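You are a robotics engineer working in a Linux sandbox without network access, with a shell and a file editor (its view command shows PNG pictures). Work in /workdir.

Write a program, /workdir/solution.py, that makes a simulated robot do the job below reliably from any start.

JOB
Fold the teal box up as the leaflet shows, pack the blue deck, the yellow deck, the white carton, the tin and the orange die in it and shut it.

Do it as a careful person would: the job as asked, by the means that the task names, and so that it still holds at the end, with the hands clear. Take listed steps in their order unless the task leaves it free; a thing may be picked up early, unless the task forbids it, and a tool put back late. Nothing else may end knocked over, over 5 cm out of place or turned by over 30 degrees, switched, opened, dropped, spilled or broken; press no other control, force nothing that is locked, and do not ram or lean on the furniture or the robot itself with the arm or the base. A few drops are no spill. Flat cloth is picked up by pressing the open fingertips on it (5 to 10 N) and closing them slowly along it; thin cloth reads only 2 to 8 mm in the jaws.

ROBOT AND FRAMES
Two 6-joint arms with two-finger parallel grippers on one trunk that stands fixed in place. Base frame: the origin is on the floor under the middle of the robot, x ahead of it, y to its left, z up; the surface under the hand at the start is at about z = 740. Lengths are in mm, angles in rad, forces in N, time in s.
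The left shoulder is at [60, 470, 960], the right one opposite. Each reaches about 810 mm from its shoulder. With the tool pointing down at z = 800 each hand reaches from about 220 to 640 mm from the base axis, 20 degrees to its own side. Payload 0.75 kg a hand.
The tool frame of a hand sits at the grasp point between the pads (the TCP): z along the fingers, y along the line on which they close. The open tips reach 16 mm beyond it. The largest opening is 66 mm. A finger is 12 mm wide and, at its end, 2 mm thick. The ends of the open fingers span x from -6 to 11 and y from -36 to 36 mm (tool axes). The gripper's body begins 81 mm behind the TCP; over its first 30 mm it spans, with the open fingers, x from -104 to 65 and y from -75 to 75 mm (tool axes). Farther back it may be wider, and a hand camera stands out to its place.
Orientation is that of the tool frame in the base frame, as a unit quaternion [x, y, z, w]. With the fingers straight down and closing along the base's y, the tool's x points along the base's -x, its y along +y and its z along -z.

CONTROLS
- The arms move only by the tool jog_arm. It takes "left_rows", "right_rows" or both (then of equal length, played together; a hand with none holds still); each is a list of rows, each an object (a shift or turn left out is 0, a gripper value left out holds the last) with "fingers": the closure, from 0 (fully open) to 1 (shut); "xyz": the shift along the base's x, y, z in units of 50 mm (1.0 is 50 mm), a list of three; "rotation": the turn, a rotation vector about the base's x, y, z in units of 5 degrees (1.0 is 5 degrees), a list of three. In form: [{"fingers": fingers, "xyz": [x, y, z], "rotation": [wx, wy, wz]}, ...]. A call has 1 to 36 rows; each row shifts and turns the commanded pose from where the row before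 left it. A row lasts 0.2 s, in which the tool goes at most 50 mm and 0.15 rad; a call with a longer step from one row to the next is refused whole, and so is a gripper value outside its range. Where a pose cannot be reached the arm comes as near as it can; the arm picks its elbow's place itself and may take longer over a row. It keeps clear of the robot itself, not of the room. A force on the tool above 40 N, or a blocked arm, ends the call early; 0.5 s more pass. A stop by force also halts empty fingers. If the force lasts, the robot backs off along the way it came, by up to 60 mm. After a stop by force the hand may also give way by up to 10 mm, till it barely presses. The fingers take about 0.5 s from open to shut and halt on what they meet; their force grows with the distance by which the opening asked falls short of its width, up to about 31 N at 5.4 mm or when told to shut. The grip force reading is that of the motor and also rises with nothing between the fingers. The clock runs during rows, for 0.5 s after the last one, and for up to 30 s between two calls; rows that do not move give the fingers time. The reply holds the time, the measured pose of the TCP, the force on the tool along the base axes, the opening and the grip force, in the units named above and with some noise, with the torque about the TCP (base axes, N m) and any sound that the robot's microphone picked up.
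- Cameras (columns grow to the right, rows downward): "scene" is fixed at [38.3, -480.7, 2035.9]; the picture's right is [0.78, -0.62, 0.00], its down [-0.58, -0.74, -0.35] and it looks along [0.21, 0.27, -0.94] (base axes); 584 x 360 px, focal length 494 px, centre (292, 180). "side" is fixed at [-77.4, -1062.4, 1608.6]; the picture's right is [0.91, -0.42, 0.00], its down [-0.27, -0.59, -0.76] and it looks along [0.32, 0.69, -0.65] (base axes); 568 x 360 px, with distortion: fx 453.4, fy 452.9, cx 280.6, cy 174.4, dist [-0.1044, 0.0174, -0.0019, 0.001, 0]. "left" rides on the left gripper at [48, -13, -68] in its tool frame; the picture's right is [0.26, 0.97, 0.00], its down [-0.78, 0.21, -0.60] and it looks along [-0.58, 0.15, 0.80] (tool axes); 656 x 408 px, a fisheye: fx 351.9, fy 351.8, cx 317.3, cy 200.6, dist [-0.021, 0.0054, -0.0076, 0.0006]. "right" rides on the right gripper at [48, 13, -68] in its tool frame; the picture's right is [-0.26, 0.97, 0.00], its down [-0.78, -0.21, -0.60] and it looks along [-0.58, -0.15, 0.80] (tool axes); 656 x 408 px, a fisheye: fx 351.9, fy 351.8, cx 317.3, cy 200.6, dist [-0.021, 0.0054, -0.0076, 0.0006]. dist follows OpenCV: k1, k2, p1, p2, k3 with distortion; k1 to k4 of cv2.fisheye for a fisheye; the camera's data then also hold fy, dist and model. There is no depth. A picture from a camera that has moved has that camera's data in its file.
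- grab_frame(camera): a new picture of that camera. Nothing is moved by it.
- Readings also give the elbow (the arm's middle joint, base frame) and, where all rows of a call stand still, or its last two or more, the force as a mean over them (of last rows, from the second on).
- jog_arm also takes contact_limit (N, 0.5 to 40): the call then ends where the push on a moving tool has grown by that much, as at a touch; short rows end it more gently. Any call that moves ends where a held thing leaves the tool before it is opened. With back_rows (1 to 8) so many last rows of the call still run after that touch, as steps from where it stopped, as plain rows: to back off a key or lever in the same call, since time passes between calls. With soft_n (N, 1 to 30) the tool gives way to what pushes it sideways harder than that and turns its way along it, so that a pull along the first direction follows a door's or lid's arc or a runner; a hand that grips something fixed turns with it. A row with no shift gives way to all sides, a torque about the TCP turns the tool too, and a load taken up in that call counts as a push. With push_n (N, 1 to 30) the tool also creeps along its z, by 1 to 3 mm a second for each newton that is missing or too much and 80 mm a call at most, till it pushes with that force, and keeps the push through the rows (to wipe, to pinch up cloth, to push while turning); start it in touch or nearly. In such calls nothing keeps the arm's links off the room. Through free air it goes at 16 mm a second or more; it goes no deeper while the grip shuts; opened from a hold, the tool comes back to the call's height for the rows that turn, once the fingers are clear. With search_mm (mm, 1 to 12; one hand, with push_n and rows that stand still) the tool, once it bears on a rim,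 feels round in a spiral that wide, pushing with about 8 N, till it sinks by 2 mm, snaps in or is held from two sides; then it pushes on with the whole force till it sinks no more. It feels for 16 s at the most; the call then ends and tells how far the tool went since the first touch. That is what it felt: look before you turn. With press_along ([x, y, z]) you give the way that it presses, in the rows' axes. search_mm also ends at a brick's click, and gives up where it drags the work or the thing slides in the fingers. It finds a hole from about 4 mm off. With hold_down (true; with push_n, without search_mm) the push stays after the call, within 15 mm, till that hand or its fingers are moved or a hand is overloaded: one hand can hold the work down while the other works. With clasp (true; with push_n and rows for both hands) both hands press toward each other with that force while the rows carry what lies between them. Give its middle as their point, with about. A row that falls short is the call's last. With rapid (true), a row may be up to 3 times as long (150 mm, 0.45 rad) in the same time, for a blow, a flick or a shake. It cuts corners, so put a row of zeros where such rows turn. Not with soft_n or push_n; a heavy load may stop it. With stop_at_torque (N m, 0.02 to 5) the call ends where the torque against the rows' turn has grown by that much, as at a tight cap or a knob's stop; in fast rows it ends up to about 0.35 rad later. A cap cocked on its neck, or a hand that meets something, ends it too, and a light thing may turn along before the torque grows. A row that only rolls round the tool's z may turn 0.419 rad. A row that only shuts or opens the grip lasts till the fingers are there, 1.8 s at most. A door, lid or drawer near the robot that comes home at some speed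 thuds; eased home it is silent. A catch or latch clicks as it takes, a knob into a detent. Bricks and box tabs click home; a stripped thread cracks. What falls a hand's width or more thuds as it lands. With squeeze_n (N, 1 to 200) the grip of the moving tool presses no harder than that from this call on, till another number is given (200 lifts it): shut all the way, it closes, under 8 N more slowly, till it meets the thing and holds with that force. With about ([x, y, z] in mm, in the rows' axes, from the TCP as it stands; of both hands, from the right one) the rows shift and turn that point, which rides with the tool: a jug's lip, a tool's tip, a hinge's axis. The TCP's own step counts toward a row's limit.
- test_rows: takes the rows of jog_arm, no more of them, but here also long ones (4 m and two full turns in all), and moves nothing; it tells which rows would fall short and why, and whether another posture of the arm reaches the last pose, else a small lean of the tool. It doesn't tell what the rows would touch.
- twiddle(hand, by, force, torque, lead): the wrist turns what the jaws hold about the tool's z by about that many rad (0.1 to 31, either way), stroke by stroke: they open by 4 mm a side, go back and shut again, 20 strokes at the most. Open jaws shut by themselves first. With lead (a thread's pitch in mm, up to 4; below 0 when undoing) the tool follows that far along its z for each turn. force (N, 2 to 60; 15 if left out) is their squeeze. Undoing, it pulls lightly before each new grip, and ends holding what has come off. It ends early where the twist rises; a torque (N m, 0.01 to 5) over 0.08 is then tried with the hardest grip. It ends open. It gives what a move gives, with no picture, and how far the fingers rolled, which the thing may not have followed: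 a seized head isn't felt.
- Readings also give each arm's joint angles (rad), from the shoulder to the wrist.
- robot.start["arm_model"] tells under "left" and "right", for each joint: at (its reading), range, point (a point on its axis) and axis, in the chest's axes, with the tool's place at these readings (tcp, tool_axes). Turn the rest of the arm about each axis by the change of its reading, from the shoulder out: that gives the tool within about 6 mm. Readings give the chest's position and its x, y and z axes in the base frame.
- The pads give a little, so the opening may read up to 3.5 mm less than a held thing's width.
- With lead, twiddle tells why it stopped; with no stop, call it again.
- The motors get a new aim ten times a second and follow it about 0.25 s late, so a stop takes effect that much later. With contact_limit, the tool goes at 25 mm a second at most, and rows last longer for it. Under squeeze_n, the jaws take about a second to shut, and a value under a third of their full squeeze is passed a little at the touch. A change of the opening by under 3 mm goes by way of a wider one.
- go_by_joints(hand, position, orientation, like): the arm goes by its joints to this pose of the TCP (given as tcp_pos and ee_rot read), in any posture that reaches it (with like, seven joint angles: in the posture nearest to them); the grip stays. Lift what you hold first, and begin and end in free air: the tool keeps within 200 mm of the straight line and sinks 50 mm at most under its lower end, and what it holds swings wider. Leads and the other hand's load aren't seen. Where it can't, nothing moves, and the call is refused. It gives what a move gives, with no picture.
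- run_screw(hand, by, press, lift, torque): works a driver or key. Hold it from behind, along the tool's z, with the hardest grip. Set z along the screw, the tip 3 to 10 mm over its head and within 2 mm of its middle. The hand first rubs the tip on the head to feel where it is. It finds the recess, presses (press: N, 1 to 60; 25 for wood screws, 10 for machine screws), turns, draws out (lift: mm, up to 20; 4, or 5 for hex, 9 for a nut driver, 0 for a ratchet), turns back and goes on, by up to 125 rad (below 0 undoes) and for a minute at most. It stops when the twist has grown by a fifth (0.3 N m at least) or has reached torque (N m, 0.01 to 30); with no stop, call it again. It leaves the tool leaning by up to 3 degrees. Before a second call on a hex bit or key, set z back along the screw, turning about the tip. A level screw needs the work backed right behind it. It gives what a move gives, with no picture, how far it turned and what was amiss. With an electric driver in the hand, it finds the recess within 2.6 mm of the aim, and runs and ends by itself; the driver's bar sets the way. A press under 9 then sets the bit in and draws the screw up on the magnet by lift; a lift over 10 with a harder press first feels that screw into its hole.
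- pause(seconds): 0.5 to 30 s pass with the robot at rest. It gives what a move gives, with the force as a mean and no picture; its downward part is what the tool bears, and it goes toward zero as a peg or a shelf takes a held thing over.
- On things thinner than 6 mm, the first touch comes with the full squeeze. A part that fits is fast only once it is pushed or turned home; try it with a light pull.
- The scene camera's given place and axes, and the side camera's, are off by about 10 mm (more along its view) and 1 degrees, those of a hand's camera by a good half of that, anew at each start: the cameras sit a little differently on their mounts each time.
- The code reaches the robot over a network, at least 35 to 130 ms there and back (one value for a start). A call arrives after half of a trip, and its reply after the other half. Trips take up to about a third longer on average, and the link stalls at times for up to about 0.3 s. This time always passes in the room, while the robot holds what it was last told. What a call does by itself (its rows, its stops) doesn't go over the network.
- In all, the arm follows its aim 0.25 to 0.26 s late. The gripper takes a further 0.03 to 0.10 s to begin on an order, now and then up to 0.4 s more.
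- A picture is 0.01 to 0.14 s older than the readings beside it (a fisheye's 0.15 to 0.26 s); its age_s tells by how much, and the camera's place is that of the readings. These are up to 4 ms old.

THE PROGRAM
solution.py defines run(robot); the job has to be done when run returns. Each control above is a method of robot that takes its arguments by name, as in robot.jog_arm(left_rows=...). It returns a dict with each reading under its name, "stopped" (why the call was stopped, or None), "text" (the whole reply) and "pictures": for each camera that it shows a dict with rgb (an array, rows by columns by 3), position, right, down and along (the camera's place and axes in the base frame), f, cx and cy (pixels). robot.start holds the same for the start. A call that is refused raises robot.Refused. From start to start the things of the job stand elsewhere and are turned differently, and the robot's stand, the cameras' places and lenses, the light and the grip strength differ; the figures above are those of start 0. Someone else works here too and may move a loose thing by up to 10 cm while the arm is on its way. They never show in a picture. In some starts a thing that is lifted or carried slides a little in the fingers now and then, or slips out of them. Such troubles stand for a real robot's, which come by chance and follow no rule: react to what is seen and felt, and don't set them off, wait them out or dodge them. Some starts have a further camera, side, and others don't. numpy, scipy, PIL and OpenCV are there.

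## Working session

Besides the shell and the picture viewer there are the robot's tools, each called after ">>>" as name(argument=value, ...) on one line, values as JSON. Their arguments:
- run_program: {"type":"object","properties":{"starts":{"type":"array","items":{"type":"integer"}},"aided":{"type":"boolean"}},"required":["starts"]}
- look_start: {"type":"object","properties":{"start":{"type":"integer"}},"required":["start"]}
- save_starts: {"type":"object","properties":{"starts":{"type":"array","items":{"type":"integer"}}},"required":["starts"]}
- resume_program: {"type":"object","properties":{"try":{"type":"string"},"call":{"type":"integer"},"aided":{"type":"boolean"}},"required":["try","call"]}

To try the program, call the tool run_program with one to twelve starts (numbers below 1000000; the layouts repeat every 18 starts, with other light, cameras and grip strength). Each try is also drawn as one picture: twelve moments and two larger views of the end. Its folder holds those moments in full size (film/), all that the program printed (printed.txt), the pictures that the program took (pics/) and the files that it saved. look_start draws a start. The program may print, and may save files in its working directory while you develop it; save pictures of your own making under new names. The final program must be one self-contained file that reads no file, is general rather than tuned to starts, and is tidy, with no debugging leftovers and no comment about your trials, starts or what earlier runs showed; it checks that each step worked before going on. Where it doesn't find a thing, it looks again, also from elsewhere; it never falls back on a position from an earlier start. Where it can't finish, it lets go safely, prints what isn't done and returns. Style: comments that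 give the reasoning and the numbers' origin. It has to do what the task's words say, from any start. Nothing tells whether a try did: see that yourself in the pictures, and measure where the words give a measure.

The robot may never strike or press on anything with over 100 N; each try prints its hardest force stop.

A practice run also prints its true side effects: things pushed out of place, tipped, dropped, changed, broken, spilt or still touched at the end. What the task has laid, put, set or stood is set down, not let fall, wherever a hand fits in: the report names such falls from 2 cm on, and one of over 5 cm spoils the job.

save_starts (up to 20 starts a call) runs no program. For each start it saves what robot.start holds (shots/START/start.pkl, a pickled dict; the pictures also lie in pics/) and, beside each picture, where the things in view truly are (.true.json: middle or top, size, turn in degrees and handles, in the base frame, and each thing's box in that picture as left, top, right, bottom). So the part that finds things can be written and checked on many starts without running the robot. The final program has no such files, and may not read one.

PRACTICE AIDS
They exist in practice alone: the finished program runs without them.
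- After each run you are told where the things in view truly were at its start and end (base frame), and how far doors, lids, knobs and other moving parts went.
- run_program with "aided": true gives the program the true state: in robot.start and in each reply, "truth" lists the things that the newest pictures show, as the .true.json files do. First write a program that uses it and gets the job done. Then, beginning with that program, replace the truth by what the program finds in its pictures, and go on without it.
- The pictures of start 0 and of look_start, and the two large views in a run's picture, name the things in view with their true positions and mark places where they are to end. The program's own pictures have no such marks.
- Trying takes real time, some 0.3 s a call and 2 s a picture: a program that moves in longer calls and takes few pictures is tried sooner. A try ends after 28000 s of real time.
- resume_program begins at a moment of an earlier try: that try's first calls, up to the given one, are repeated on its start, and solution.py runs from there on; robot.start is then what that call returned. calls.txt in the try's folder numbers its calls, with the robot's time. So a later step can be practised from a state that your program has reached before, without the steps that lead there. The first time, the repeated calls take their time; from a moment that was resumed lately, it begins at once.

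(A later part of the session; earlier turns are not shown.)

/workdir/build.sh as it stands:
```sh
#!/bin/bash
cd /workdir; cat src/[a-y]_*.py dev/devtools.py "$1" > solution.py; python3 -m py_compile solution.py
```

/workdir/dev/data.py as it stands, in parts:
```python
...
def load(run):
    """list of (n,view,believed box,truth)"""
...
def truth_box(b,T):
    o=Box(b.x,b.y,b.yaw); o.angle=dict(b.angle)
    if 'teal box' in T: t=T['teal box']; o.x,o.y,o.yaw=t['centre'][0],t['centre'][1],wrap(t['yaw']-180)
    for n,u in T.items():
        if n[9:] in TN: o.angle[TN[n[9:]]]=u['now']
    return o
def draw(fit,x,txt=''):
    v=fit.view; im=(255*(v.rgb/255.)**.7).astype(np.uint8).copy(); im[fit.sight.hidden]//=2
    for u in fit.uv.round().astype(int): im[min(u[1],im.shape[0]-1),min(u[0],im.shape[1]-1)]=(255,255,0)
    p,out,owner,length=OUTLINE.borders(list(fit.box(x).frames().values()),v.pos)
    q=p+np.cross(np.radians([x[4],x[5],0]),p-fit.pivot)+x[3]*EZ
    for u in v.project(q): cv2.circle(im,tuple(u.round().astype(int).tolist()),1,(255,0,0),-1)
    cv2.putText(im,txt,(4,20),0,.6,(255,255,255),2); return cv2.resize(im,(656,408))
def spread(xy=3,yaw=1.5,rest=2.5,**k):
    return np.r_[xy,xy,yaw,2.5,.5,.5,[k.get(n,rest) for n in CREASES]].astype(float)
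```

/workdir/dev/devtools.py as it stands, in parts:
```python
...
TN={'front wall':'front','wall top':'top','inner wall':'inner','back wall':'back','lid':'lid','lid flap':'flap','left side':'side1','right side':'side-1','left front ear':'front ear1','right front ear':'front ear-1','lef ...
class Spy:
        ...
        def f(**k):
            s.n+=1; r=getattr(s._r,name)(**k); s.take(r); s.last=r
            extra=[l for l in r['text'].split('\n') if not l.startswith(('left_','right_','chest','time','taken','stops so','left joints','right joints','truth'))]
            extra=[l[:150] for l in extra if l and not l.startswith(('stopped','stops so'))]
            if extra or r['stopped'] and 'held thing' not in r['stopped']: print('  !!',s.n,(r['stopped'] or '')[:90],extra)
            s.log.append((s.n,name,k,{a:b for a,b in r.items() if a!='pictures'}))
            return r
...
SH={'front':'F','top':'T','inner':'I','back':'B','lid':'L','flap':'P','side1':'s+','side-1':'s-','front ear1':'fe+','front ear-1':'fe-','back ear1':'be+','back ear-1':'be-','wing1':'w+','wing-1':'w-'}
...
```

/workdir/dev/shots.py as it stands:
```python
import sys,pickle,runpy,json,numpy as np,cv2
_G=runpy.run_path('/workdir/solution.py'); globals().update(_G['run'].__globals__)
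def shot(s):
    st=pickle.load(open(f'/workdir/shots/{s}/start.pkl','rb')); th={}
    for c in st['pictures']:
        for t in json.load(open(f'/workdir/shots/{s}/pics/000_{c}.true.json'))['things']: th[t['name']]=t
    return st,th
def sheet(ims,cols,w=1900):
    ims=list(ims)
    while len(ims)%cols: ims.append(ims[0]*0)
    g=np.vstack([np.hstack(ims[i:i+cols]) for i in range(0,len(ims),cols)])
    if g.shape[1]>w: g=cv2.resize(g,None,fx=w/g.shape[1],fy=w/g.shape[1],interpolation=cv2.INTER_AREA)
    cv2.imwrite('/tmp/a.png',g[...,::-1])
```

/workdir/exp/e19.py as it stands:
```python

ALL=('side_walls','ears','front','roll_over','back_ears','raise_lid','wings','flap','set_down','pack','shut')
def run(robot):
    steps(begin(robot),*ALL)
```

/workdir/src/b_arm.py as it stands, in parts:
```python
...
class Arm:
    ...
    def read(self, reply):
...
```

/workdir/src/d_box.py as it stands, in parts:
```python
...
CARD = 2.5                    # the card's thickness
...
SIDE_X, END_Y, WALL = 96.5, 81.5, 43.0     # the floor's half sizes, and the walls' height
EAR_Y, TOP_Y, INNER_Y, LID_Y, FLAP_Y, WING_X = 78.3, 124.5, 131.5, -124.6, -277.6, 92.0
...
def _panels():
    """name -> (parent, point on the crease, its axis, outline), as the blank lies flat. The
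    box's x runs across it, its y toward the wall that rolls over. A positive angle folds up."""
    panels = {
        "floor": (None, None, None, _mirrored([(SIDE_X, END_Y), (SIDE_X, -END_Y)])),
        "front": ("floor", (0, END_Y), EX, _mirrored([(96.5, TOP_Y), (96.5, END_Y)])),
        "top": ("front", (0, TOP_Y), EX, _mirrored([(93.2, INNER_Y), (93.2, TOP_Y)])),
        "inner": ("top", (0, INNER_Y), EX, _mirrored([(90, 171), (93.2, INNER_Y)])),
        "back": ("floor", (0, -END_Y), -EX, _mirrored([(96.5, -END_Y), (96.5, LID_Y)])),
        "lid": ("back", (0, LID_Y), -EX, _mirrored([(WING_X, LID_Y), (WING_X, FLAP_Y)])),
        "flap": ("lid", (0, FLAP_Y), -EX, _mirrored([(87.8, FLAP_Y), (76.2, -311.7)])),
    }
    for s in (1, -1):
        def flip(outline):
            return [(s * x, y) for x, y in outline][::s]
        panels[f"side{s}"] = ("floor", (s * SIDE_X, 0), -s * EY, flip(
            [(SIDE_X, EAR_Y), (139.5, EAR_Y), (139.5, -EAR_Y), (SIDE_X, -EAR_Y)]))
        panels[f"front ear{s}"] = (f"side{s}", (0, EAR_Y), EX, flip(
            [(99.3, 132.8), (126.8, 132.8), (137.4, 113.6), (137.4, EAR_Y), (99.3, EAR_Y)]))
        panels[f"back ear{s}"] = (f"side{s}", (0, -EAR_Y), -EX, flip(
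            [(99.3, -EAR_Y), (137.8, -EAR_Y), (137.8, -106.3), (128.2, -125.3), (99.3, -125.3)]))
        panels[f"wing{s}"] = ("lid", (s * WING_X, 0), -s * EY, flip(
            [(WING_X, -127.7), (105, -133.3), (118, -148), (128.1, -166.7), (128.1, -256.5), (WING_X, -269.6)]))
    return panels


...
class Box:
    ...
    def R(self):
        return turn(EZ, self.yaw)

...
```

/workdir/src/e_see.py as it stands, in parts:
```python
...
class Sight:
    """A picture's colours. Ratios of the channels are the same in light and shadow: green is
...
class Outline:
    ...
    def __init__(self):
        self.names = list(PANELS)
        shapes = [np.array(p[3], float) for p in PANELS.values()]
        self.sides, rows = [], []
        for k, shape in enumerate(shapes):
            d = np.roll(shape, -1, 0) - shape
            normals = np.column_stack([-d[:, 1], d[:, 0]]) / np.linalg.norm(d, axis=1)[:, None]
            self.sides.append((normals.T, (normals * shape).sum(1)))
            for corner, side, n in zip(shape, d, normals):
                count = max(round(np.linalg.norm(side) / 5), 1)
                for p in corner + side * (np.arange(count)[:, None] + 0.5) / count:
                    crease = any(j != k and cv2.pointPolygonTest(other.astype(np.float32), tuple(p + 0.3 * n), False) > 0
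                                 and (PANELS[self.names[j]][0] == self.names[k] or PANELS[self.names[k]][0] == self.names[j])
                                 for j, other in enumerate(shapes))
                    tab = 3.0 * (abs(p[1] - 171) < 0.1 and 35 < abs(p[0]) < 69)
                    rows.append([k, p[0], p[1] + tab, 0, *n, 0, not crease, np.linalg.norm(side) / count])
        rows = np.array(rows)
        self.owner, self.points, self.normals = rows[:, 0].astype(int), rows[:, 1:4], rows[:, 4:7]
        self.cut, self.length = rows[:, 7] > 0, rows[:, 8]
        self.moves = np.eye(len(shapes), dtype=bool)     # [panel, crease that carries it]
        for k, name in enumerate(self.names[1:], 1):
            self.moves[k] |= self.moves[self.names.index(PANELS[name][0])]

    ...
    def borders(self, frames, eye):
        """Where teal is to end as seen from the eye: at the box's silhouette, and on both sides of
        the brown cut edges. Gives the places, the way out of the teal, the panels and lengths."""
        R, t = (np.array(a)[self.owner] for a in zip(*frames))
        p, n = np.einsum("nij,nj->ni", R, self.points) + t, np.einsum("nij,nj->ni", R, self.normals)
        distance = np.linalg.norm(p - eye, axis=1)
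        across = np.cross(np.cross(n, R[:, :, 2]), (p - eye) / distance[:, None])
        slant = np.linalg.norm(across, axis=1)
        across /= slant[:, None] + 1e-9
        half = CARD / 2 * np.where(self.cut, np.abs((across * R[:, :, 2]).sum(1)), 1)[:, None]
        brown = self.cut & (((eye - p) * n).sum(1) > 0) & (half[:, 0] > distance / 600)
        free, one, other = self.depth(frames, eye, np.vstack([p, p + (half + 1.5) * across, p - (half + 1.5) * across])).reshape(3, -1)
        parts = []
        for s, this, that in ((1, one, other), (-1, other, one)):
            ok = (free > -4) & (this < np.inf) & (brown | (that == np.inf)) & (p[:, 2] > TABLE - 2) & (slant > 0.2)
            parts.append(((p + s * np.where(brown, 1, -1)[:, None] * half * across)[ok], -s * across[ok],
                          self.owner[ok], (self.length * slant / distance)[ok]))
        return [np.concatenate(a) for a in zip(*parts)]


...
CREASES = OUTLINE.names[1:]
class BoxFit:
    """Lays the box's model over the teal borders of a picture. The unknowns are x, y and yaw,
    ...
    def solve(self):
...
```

View /tmp/a.png

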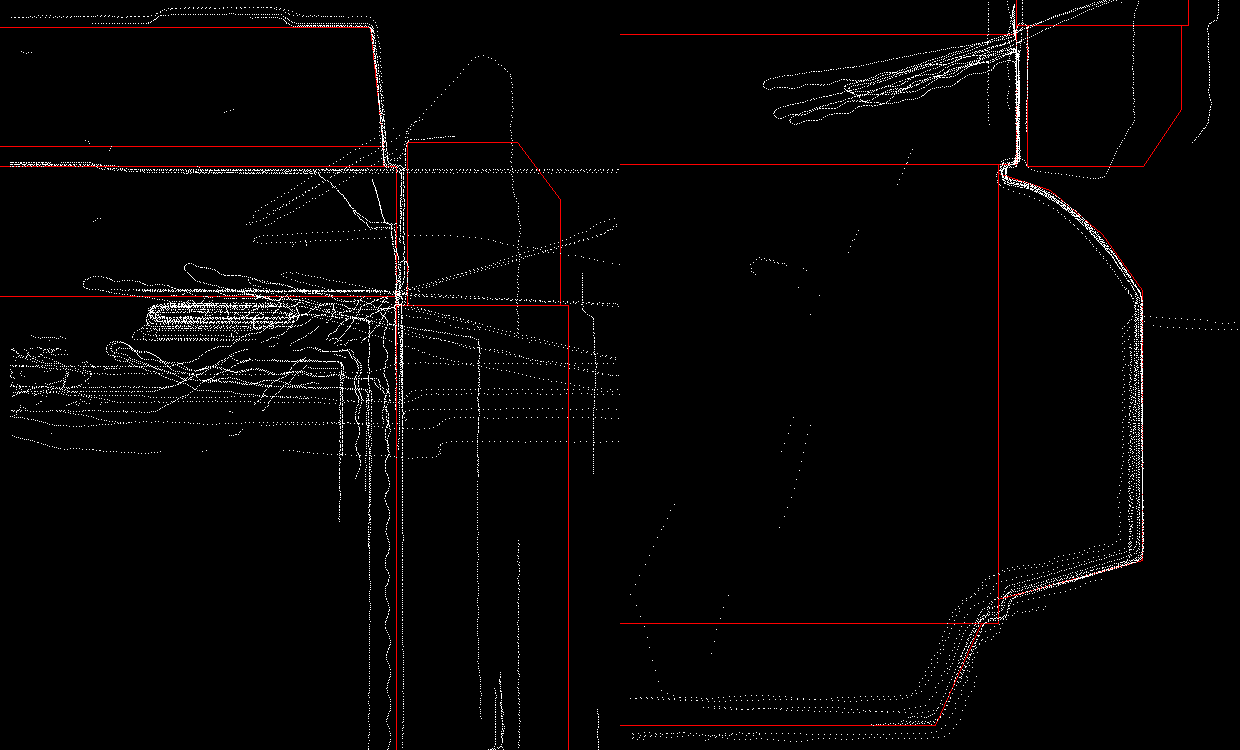

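```bash
cd /workdir; python3 - <<'E'
s=open('src/d_box.py').read()
s=s.replace("[(96.5, TOP_Y), (96.5, END_Y)]","[(97.5, TOP_Y), (97.5, END_Y)]").replace("[(96.5, -END_Y), (96.5, LID_Y)]","[(97.5, -END_Y), (97.5, LID_Y)]")
s=s.replace("[(93.2, INNER_Y), (93.2, TOP_Y)]","[(93.7, INNER_Y), (93.7, TOP_Y)]").replace("[(90, 171), (93.2, INNER_Y)]","[(90.4, 171), (93.7, INNER_Y)]")
s=s.replace("(WING_X, -127.7), (105, -133.3), (118, -148), (128.1, -166.7)","(WING_X, -129), (105, -134), (118, -148.5), (128.1, -168)")
open('src/d_box.py','w').write(s)
s=open('src/e_see.py').read()
s=s.replace('''                    tab = 3.0 * (abs(p[1] - 171) < 0.1 and 35 < abs(p[0]) < 69)
                    rows.append([k, p[0], p[1] + tab, 0, *n, 0, not crease, np.linalg.norm(side) / count])
        rows = np.array(rows)
        self.owner, self.points, self.normals = rows[:, 0].astype(int), rows[:, 1:4], rows[:, 4:7]
        self.cut, self.length = rows[:, 7] > 0, rows[:, 8]
''','''                    tab = 4.3 * (abs(p[1] - 171) < 0.1 and 37 < abs(p[0]) < 69)
                    rows.append([k, p[0], p[1] + tab, 0, *n, 0, 0, 0, CARD / 2, not crease, np.linalg.norm(side) / count])
        for s in (1, -1):
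            # A slot in the floor shows as a strip that is not teal, just as a cut edge does.
            rows += [[0, s * x, 76, CARD / 2, 0, 1, 0, 0, 2.2, 0, 2, 5] for x in range(38, 69, 5)]
            rows.append([0, s * 53.2, 76, CARD / 2, 1, 0, 0, 18.2, 0, 0, 2, 4])
        rows = np.array(rows)
        self.owner, self.points, self.normals = rows[:, 0].astype(int), rows[:, 1:4], rows[:, 4:7]
        self.widths, self.cut, self.slot, self.length = rows[:, 7:10], rows[:, 10] > 0, rows[:, 10] > 1, rows[:, 11]
''')
s=s.replace('''        p, n = np.einsum("nij,nj->ni", R, self.points) + t, np.einsum("nij,nj->ni", R, self.normals)
''','''        p, n, width = (np.einsum("nij,nj->ni", R, a) for a in (self.points, self.normals, self.widths))
        p = p + t
''')
s=s.replace('''        half = CARD / 2 * np.where(self.cut, np.abs((across * R[:, :, 2]).sum(1)), 1)[:, None]
        brown = self.cut & (((eye - p) * n).sum(1) > 0) & (half[:, 0] > distance / 600)
''','''        half = np.where(self.cut, np.abs((across * width).sum(1)), CARD / 2)[:, None]
        brown = self.cut & (self.slot | (((eye - p) * n).sum(1) > 0)) & (half[:, 0] > distance / 600)
''')
s=s.replace("p + (half + 1.5) * across, p - (half + 1.5) * across","p + (half + 2.5) * across, p - (half + 2.5) * across")
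open('src/e_see.py','w').write(s)
E
./build.sh exp/e19.py; cat > dev/vt.py <<'E'
exec(open('/workdir/dev/data.py').read())
import time
ims=[]; E=[]
for r in sys.argv[1:]:
  for n,v,b,T in load(r):
    if v.tips[2]<795 or v.opening<25 or 'teal box' not in T or T['teal box']['tilt']>1: continue
    t=truth_box(b,T); big={c:20 for c in CREASES if abs(t.angle[c]-b.angle[c])>3}
    moved=np.hypot(t.x-b.x,t.y-b.y)>8
    t0=time.time(); f=BoxFit(Sight(v),b,spread(20 if moved else 5,10 if moved else 2,3,**big)).solve()
    d=f.x-np.r_[t.x,t.y,t.yaw,0,0,0,[t.angle[c] for c in CREASES]]
    bad={SH[c]:'%.0f~%.0f'%(e,s) for c,e,s in zip(CREASES,d[6:],f.doubt[6:]) if abs(e)>4 and any(TN.get(k[9:])==c for k in T)}
    flag=bad or np.abs(d[:2]).max()>4.5 or abs(d[2])>1.2 or f.share<.6
    E.append(d[:6])
    if flag:
        print(r,n,v.name,'%.1fs'%(time.time()-t0),'share %.2f px %d'%(f.share,sum(f.found.values())),d[:6].round(1),f.doubt[:3].round(1),bad)
        ims.append(draw(f,f.x,f'{r} {n}'))
print(len(E),np.median(np.abs(E),0))
sheet(ims[:12],3)
E
python3 dev/vt.py 040_start0 040_start2 040_start7 040_start9 050 051 059
```

```text
040_start0 34 right 1.7s share 0.99 px 494 [ 1.7  2.2 -0.2 -1.8 -0.2 -0.1] [0.9 2.  0.2] {'s+': '6~3'}
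040_start0 41 right 1.8s share 1.00 px 448 [ 4.   7.6 -0.3 -0.3  0.   0. ] [1.8 4.6 0.4] {}
040_start0 80 right 0.7s share 0.86 px 708 [-7.5  0.3 -0.6 -0.4 -0.1 -0.1] [0.5 2.1 0.2] {'s-': '12~0'}
040_start0 99 right 0.3s share 1.00 px 529 [-6.2  3.7 -0.7  0.1 -0.2  0. ] [1.4 0.9 0.5] {}
040_start0 107 right 1.1s share 0.78 px 476 [-10.1   1.2   3.2   2.3  -0.   -0. ] [2.2 1.2 0.8] {}
040_start0 140 left 2.2s share 0.94 px 1200 [ 4.7  1.9  0.6 -1.5  0.3 -0. ] [0.3 0.6 0.1] {}
040_start0 144 left 2.2s share 0.50 px 388 [-2.8 14.3 -0.6 -0.3  0.  -0.1] [3.5 0.8 0.3] {'F': '-78~20', 'fe+': '-5~1', 's-': '-10~19', 'fe-': '-22~7', 'be-': '9~20'}
040_start0 146 left 1.6s share 0.81 px 1201 [ 3.   6.  -0.2 -4.2  0.2 -0.5] [0.2 0.3 0.1] {'F': '7~0', 'T': '-11~7', 'fe+': '-11~1', 's-': '-4~0', 'fe-': '-19~1'}
040_start0 152 left 1.6s share 0.76 px 1205 [-1.3  9.2  0.  -0.2  0.1  0. ] [3.7 0.7 0.1] {'F': '37~1', 'T': '46~14', 'I': '88~14'}
040_start0 156 right 1.0s share 0.98 px 738 [-0.6  8.1  0.2 -2.4 -0.2  0.3] [1.  0.7 0.2] {'fe-': '6~20'}
040_start2 36 right 1.2s share 1.00 px 519 [ 1.3 -0.8  0.1 -1.5 -0.1 -0.1] [0.9 2.  0.2] {'s+': '6~3'}
040_start2 94 right 1.2s share 0.92 px 1109 [-10.3  -1.7   0.2   1.3  -0.   -0.1] [0.5 1.9 0.1] {'s-': '14~0'}
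040_start2 119 right 1.0s share 0.35 px 287 [-28.9 -32.9  21.5   0.2   0.    0. ] [5.3 9.6 4.9] {'be+': '18~5'}
040_start2 135 right 0.3s share 0.78 px 1471 [ 7.3  0.4  0.1 -4.9 -0.3  0.5] [0.3 0.3 0.1] {'s-': '-8~0'}
040_start2 149 left 2.3s share 0.92 px 1434 [ 4.  -0.4 -0.1 -3.1  0.3 -0.3] [0.3 0.6 0.1] {'F': '-4~1', 'T': '9~8'}
040_start2 153 left 1.5s share 0.44 px 573 [ 6.6  2.9  2.3 -1.6 -0.   0.3] [0.5 0.7 0.3] {'F': '-77~20', 'fe+': '-7~1'}
040_start2 155 left 1.5s share 0.86 px 1666 [ 3.1  4.5  0.5 -3.2 -0.2 -0.5] [0.2 0.3 0.1] {'F': '7~0', 'I': '-4~7', 'fe+': '-12~1', 'fe-': '-20~1'}
040_start2 161 left 1.8s share 0.77 px 1203 [ 2.3 -0.  -0.2 -3.  -0.   0.2] [0.6 0.5 0.1] {'T': '-7~2', 'I': '89~20', 'be-': '10~20'}
040_start2 165 right 1.4s share 0.99 px 717 [-0.1  4.5  0.4 -2.1 -0.2  0.1] [1.1 1.2 0.2] {'F': '7~20', 'fe-': '6~20'}
040_start7 58 right 1.1s share 0.89 px 1128 [-9.4 -2.1  0.8  0.1  0.  -0.1] [0.6 2.3 0.1] {'s-': '12~0'}
040_start7 83 right 1.0s share 1.00 px 545 [-0.4 -2.4  0.8 -0.9 -0.  -0.1] [0.8 1.7 0.2] {'s+': '5~3'}
040_start7 102 right 1.0s share 0.74 px 843 [44.   2.4  0.4 -0.4 -0.  -0. ] [1.7 3.  0.2] {'s+': '79~1'}
040_start7 113 right 0.5s share 0.63 px 461 [-1.5 -0.2  0.2 -0.4  0.1  0.1] [1.  0.7 0.3] {'fe+': '80~1'}
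040_start7 121 right 0.6s share 0.78 px 456 [-0.8 -0.9  0.1 -0.2 -0.1 -0.1] [1.  1.2 0.2] {'be+': '67~5'}
040_start9 67 right 1.2s share 0.79 px 914 [35.3 15.6  0.1 -0.2 -0.  -0.1] [0.9 2.9 0.1] {'s+': '62~1'}
040_start9 76 right 1.2s share 0.87 px 1013 [17.8  3.7 -0.4 -0.2 -0.  -0. ] [0.8 2.5 0.1] {'s+': '25~1'}
040_start9 185 left 1.8s share 0.91 px 1495 [ 5.9  1.1  0.8 -1.3  0.1 -0.2] [0.2 0.6 0.1] {'T': '6~8'}
040_start9 189 left 1.6s share 0.65 px 788 [ 5.5 11.5 -1.  -1.4 -0.1  0. ] [0.4 0.6 0.2] {'F': '-79~20', 'fe+': '-5~1', 'fe-': '30~1'}
040_start9 191 left 1.5s share 0.85 px 1522 [ 4.4  0.7  0.8 -2.5  0.  -0.5] [0.2 0.4 0.1] {'fe+': '-19~1', 'fe-': '-42~2'}
040_start9 197 left 1.5s share 0.81 px 1323 [ 1.7  0.4  0.4 -1.7  0.   0.2] [0.5 0.5 0.1] {'T': '-9~2', 'I': '97~5'}
040_start9 201 right 0.9s share 0.98 px 661 [-0.2  5.2  0.1 -0.6 -0.1  0.1] [1.  0.9 0.2] {'fe-': '5~20'}
050 153 left 1.9s share 0.94 px 1705 [ 3.4  0.3  0.3 -2.6  0.1 -0. ] [0.5 0.6 0.1] {'T': '14~9', 'I': '-12~8'}
050 157 left 1.6s share 0.35 px 388 [ 7.5  3.5  2.4 -2.6  0.1  0.3] [0.6 0.7 0.3] {'F': '-74~20', 'T': '-5~20', 'I': '-4~20', 'fe+': '-5~1', 's-': '-8~1'}
050 159 left 1.5s share 0.82 px 1457 [ 3.2  0.   0.6 -4.  -0.1 -0.5] [0.2 0.4 0.1] {'fe+': '-18~1', 'fe-': '-39~2'}
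050 180 left 1.2s share 0.85 px 1232 [-5.2 -0.4 -0.3 -1.4 -0.1  0.2] [3.6 0.7 0.1] {'T': '10~20', 'I': '-8~20', 'fe+': '-7~1'}
050 189 right 1.3s share 0.94 px 1108 [-0.6  3.3  0.6 -3.6 -0.2  0.4] [1.  1.  0.1] {'T': '-7~20', 'I': '7~20'}
050 206 right 0.4s share 0.85 px 1260 [-2.   5.4  0.8  0.3 -0.3  0.5] [0.6 1.2 0.1] {'L': '5~2'}
050 211 right 0.6s share 0.62 px 678 [-9.   3.5  0.9 -1.2 -0.3  0.1] [2.1 2.2 0.4] {'B': '33~3'}
051 180 left 1.2s share 0.85 px 1242 [-5.1  0.5 -0.6 -1.3 -0.1  0.2] [3.6 0.7 0.1] {'T': '11~20', 'I': '-9~20', 'fe+': '-7~1'}
051 190 right 0.5s share 0.99 px 753 [ 0.5  4.5  0.3  0.1 -0.1 -0. ] [1.1 1.1 0.2] {'s+': '5~3'}
051 210 right 0.3s share 0.59 px 649 [-3.1  2.9  1.  -0.3 -0.1  0.2] [1.  0.8 0.3] {}
051 228 right 0.4s share 0.72 px 980 [-0.6  5.5  0.9 -2.1 -0.4  0.4] [0.6 1.7 0.1] {'L': '31~3'}
051 231 right 0.4s share 0.07 px 73 [ -0.3 -10.5   0.9   0.3  -0.2   0. ] [2.9 2.6 1.5] {'L': '-35~20'}
051 233 right 0.3s share 0.43 px 612 [-5.   1.3 -0.2 -0.8 -0.2  0.2] [2.5 2.7 0.7] {}
051 237 right 0.5s share 0.78 px 1071 [-8.1 -3.2  0.9 -0.8 -0.   0.3] [0.8 1.1 0.2] {'L': '-22~4'}
051 249 right 0.3s share 0.34 px 430 [-5.4  3.5  1.  -0.1  0.   0. ] [3.5 2.4 1.1] {}
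059 234 right 0.3s share 0.40 px 569 [-4.  -1.5  0.8 -0.8 -0.1  0.1] [2.7 3.8 0.6] {}
059 238 right 0.3s share 0.79 px 1061 [-7.9 -2.9  2.  -2.  -0.2  0.2] [0.8 1.7 0.2] {}
059 245 right 0.6s share 0.60 px 546 [-1.6  1.9 -1.1 -2.2 -0.1 -0.2] [1.5 1.7 0.6] {'w+': '-31~9'}
059 261 right 0.5s share 0.80 px 1424 [-0.8  4.7  0.8  0.4  0.   0.5] [1.3 0.8 0.2] {}
059 270 right 0.5s share 0.48 px 798 [ 2.   6.3  0.6 -2.5  0.   0.1] [0.7 1.3 0.3] {}
059 285 right 0.7s share 0.90 px 943 [-2.3 -1.4 -0.   1.4  0.1  0.1] [2.4 1.7 0.2] {'L': '-9~3', 'P': '11~1'}
059 289 left 0.3s share 0.92 px 727 [-2.5  4.   0.3 -0.1 -0.   0. ] [2.3 1.  0.2] {'F': '6~1'}
059 305 left 0.8s share 0.70 px 947 [ 0.2  0.4  0.7 -0.3  0.1  0. ] [2.5 1.  0.1] {'B': '-62~20', 'L': '-39~20'}
059 307 left 0.8s share 0.27 px 247 [ 2.6 -0.5 -0.  -0.9  0.1  0. ] [4.7 1.9 0.5] {'B': '-62~20', 'L': '-40~20'}
059 309 left 1.6s share 0.43 px 365 [-23.4  -3.4  -0.2   1.2  -0.   -0. ] [3.1 1.9 0.5] {'B': '-52~20', 'L': '-43~20'}
059 311 left 1.5s share 0.44 px 391 [-23.9  -3.1  -0.4   1.4  -0.   -0.1] [3.1 2.  0.4] {'B': '-49~20', 'L': '-48~20', 'P': '-6~20'}
059 313 left 1.5s share 0.41 px 400 [-18.8  -3.   -0.4   0.7  -0.   -0.1] [3.3 2.  0.4] {'B': '-49~20', 'L': '-47~20', 'P': '-10~20'}
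059 315 left 1.5s share 0.47 px 395 [-16.3  -3.3   0.4   1.7  -0.   -0.1] [3.4 1.9 0.4] {'B': '-49~20', 'L': '-44~20', 'P': '-10~20'}
059 317 right 1.4s share 0.03 px 31 [-13.8   4.8  -0.6   0.   -0.    0. ] [13.1 16.   9.8] {'L': '-19~6', 'P': '-11~20'}
059 319 left 1.0s share 0.36 px 311 [-2.5 -3.3 -0.5  2.2 -0.1 -0.1] [3.8 2.1 0.5] {'L': '-33~20'}
059 320 right 0.3s share 0.51 px 378 [-1.6  5.7  0.   2.3  0.3  0.2] [2.3 3.4 1.5] {'P': '5~2'}
97 [2.  1.9 0.4 1.  0.1 0.1]
```

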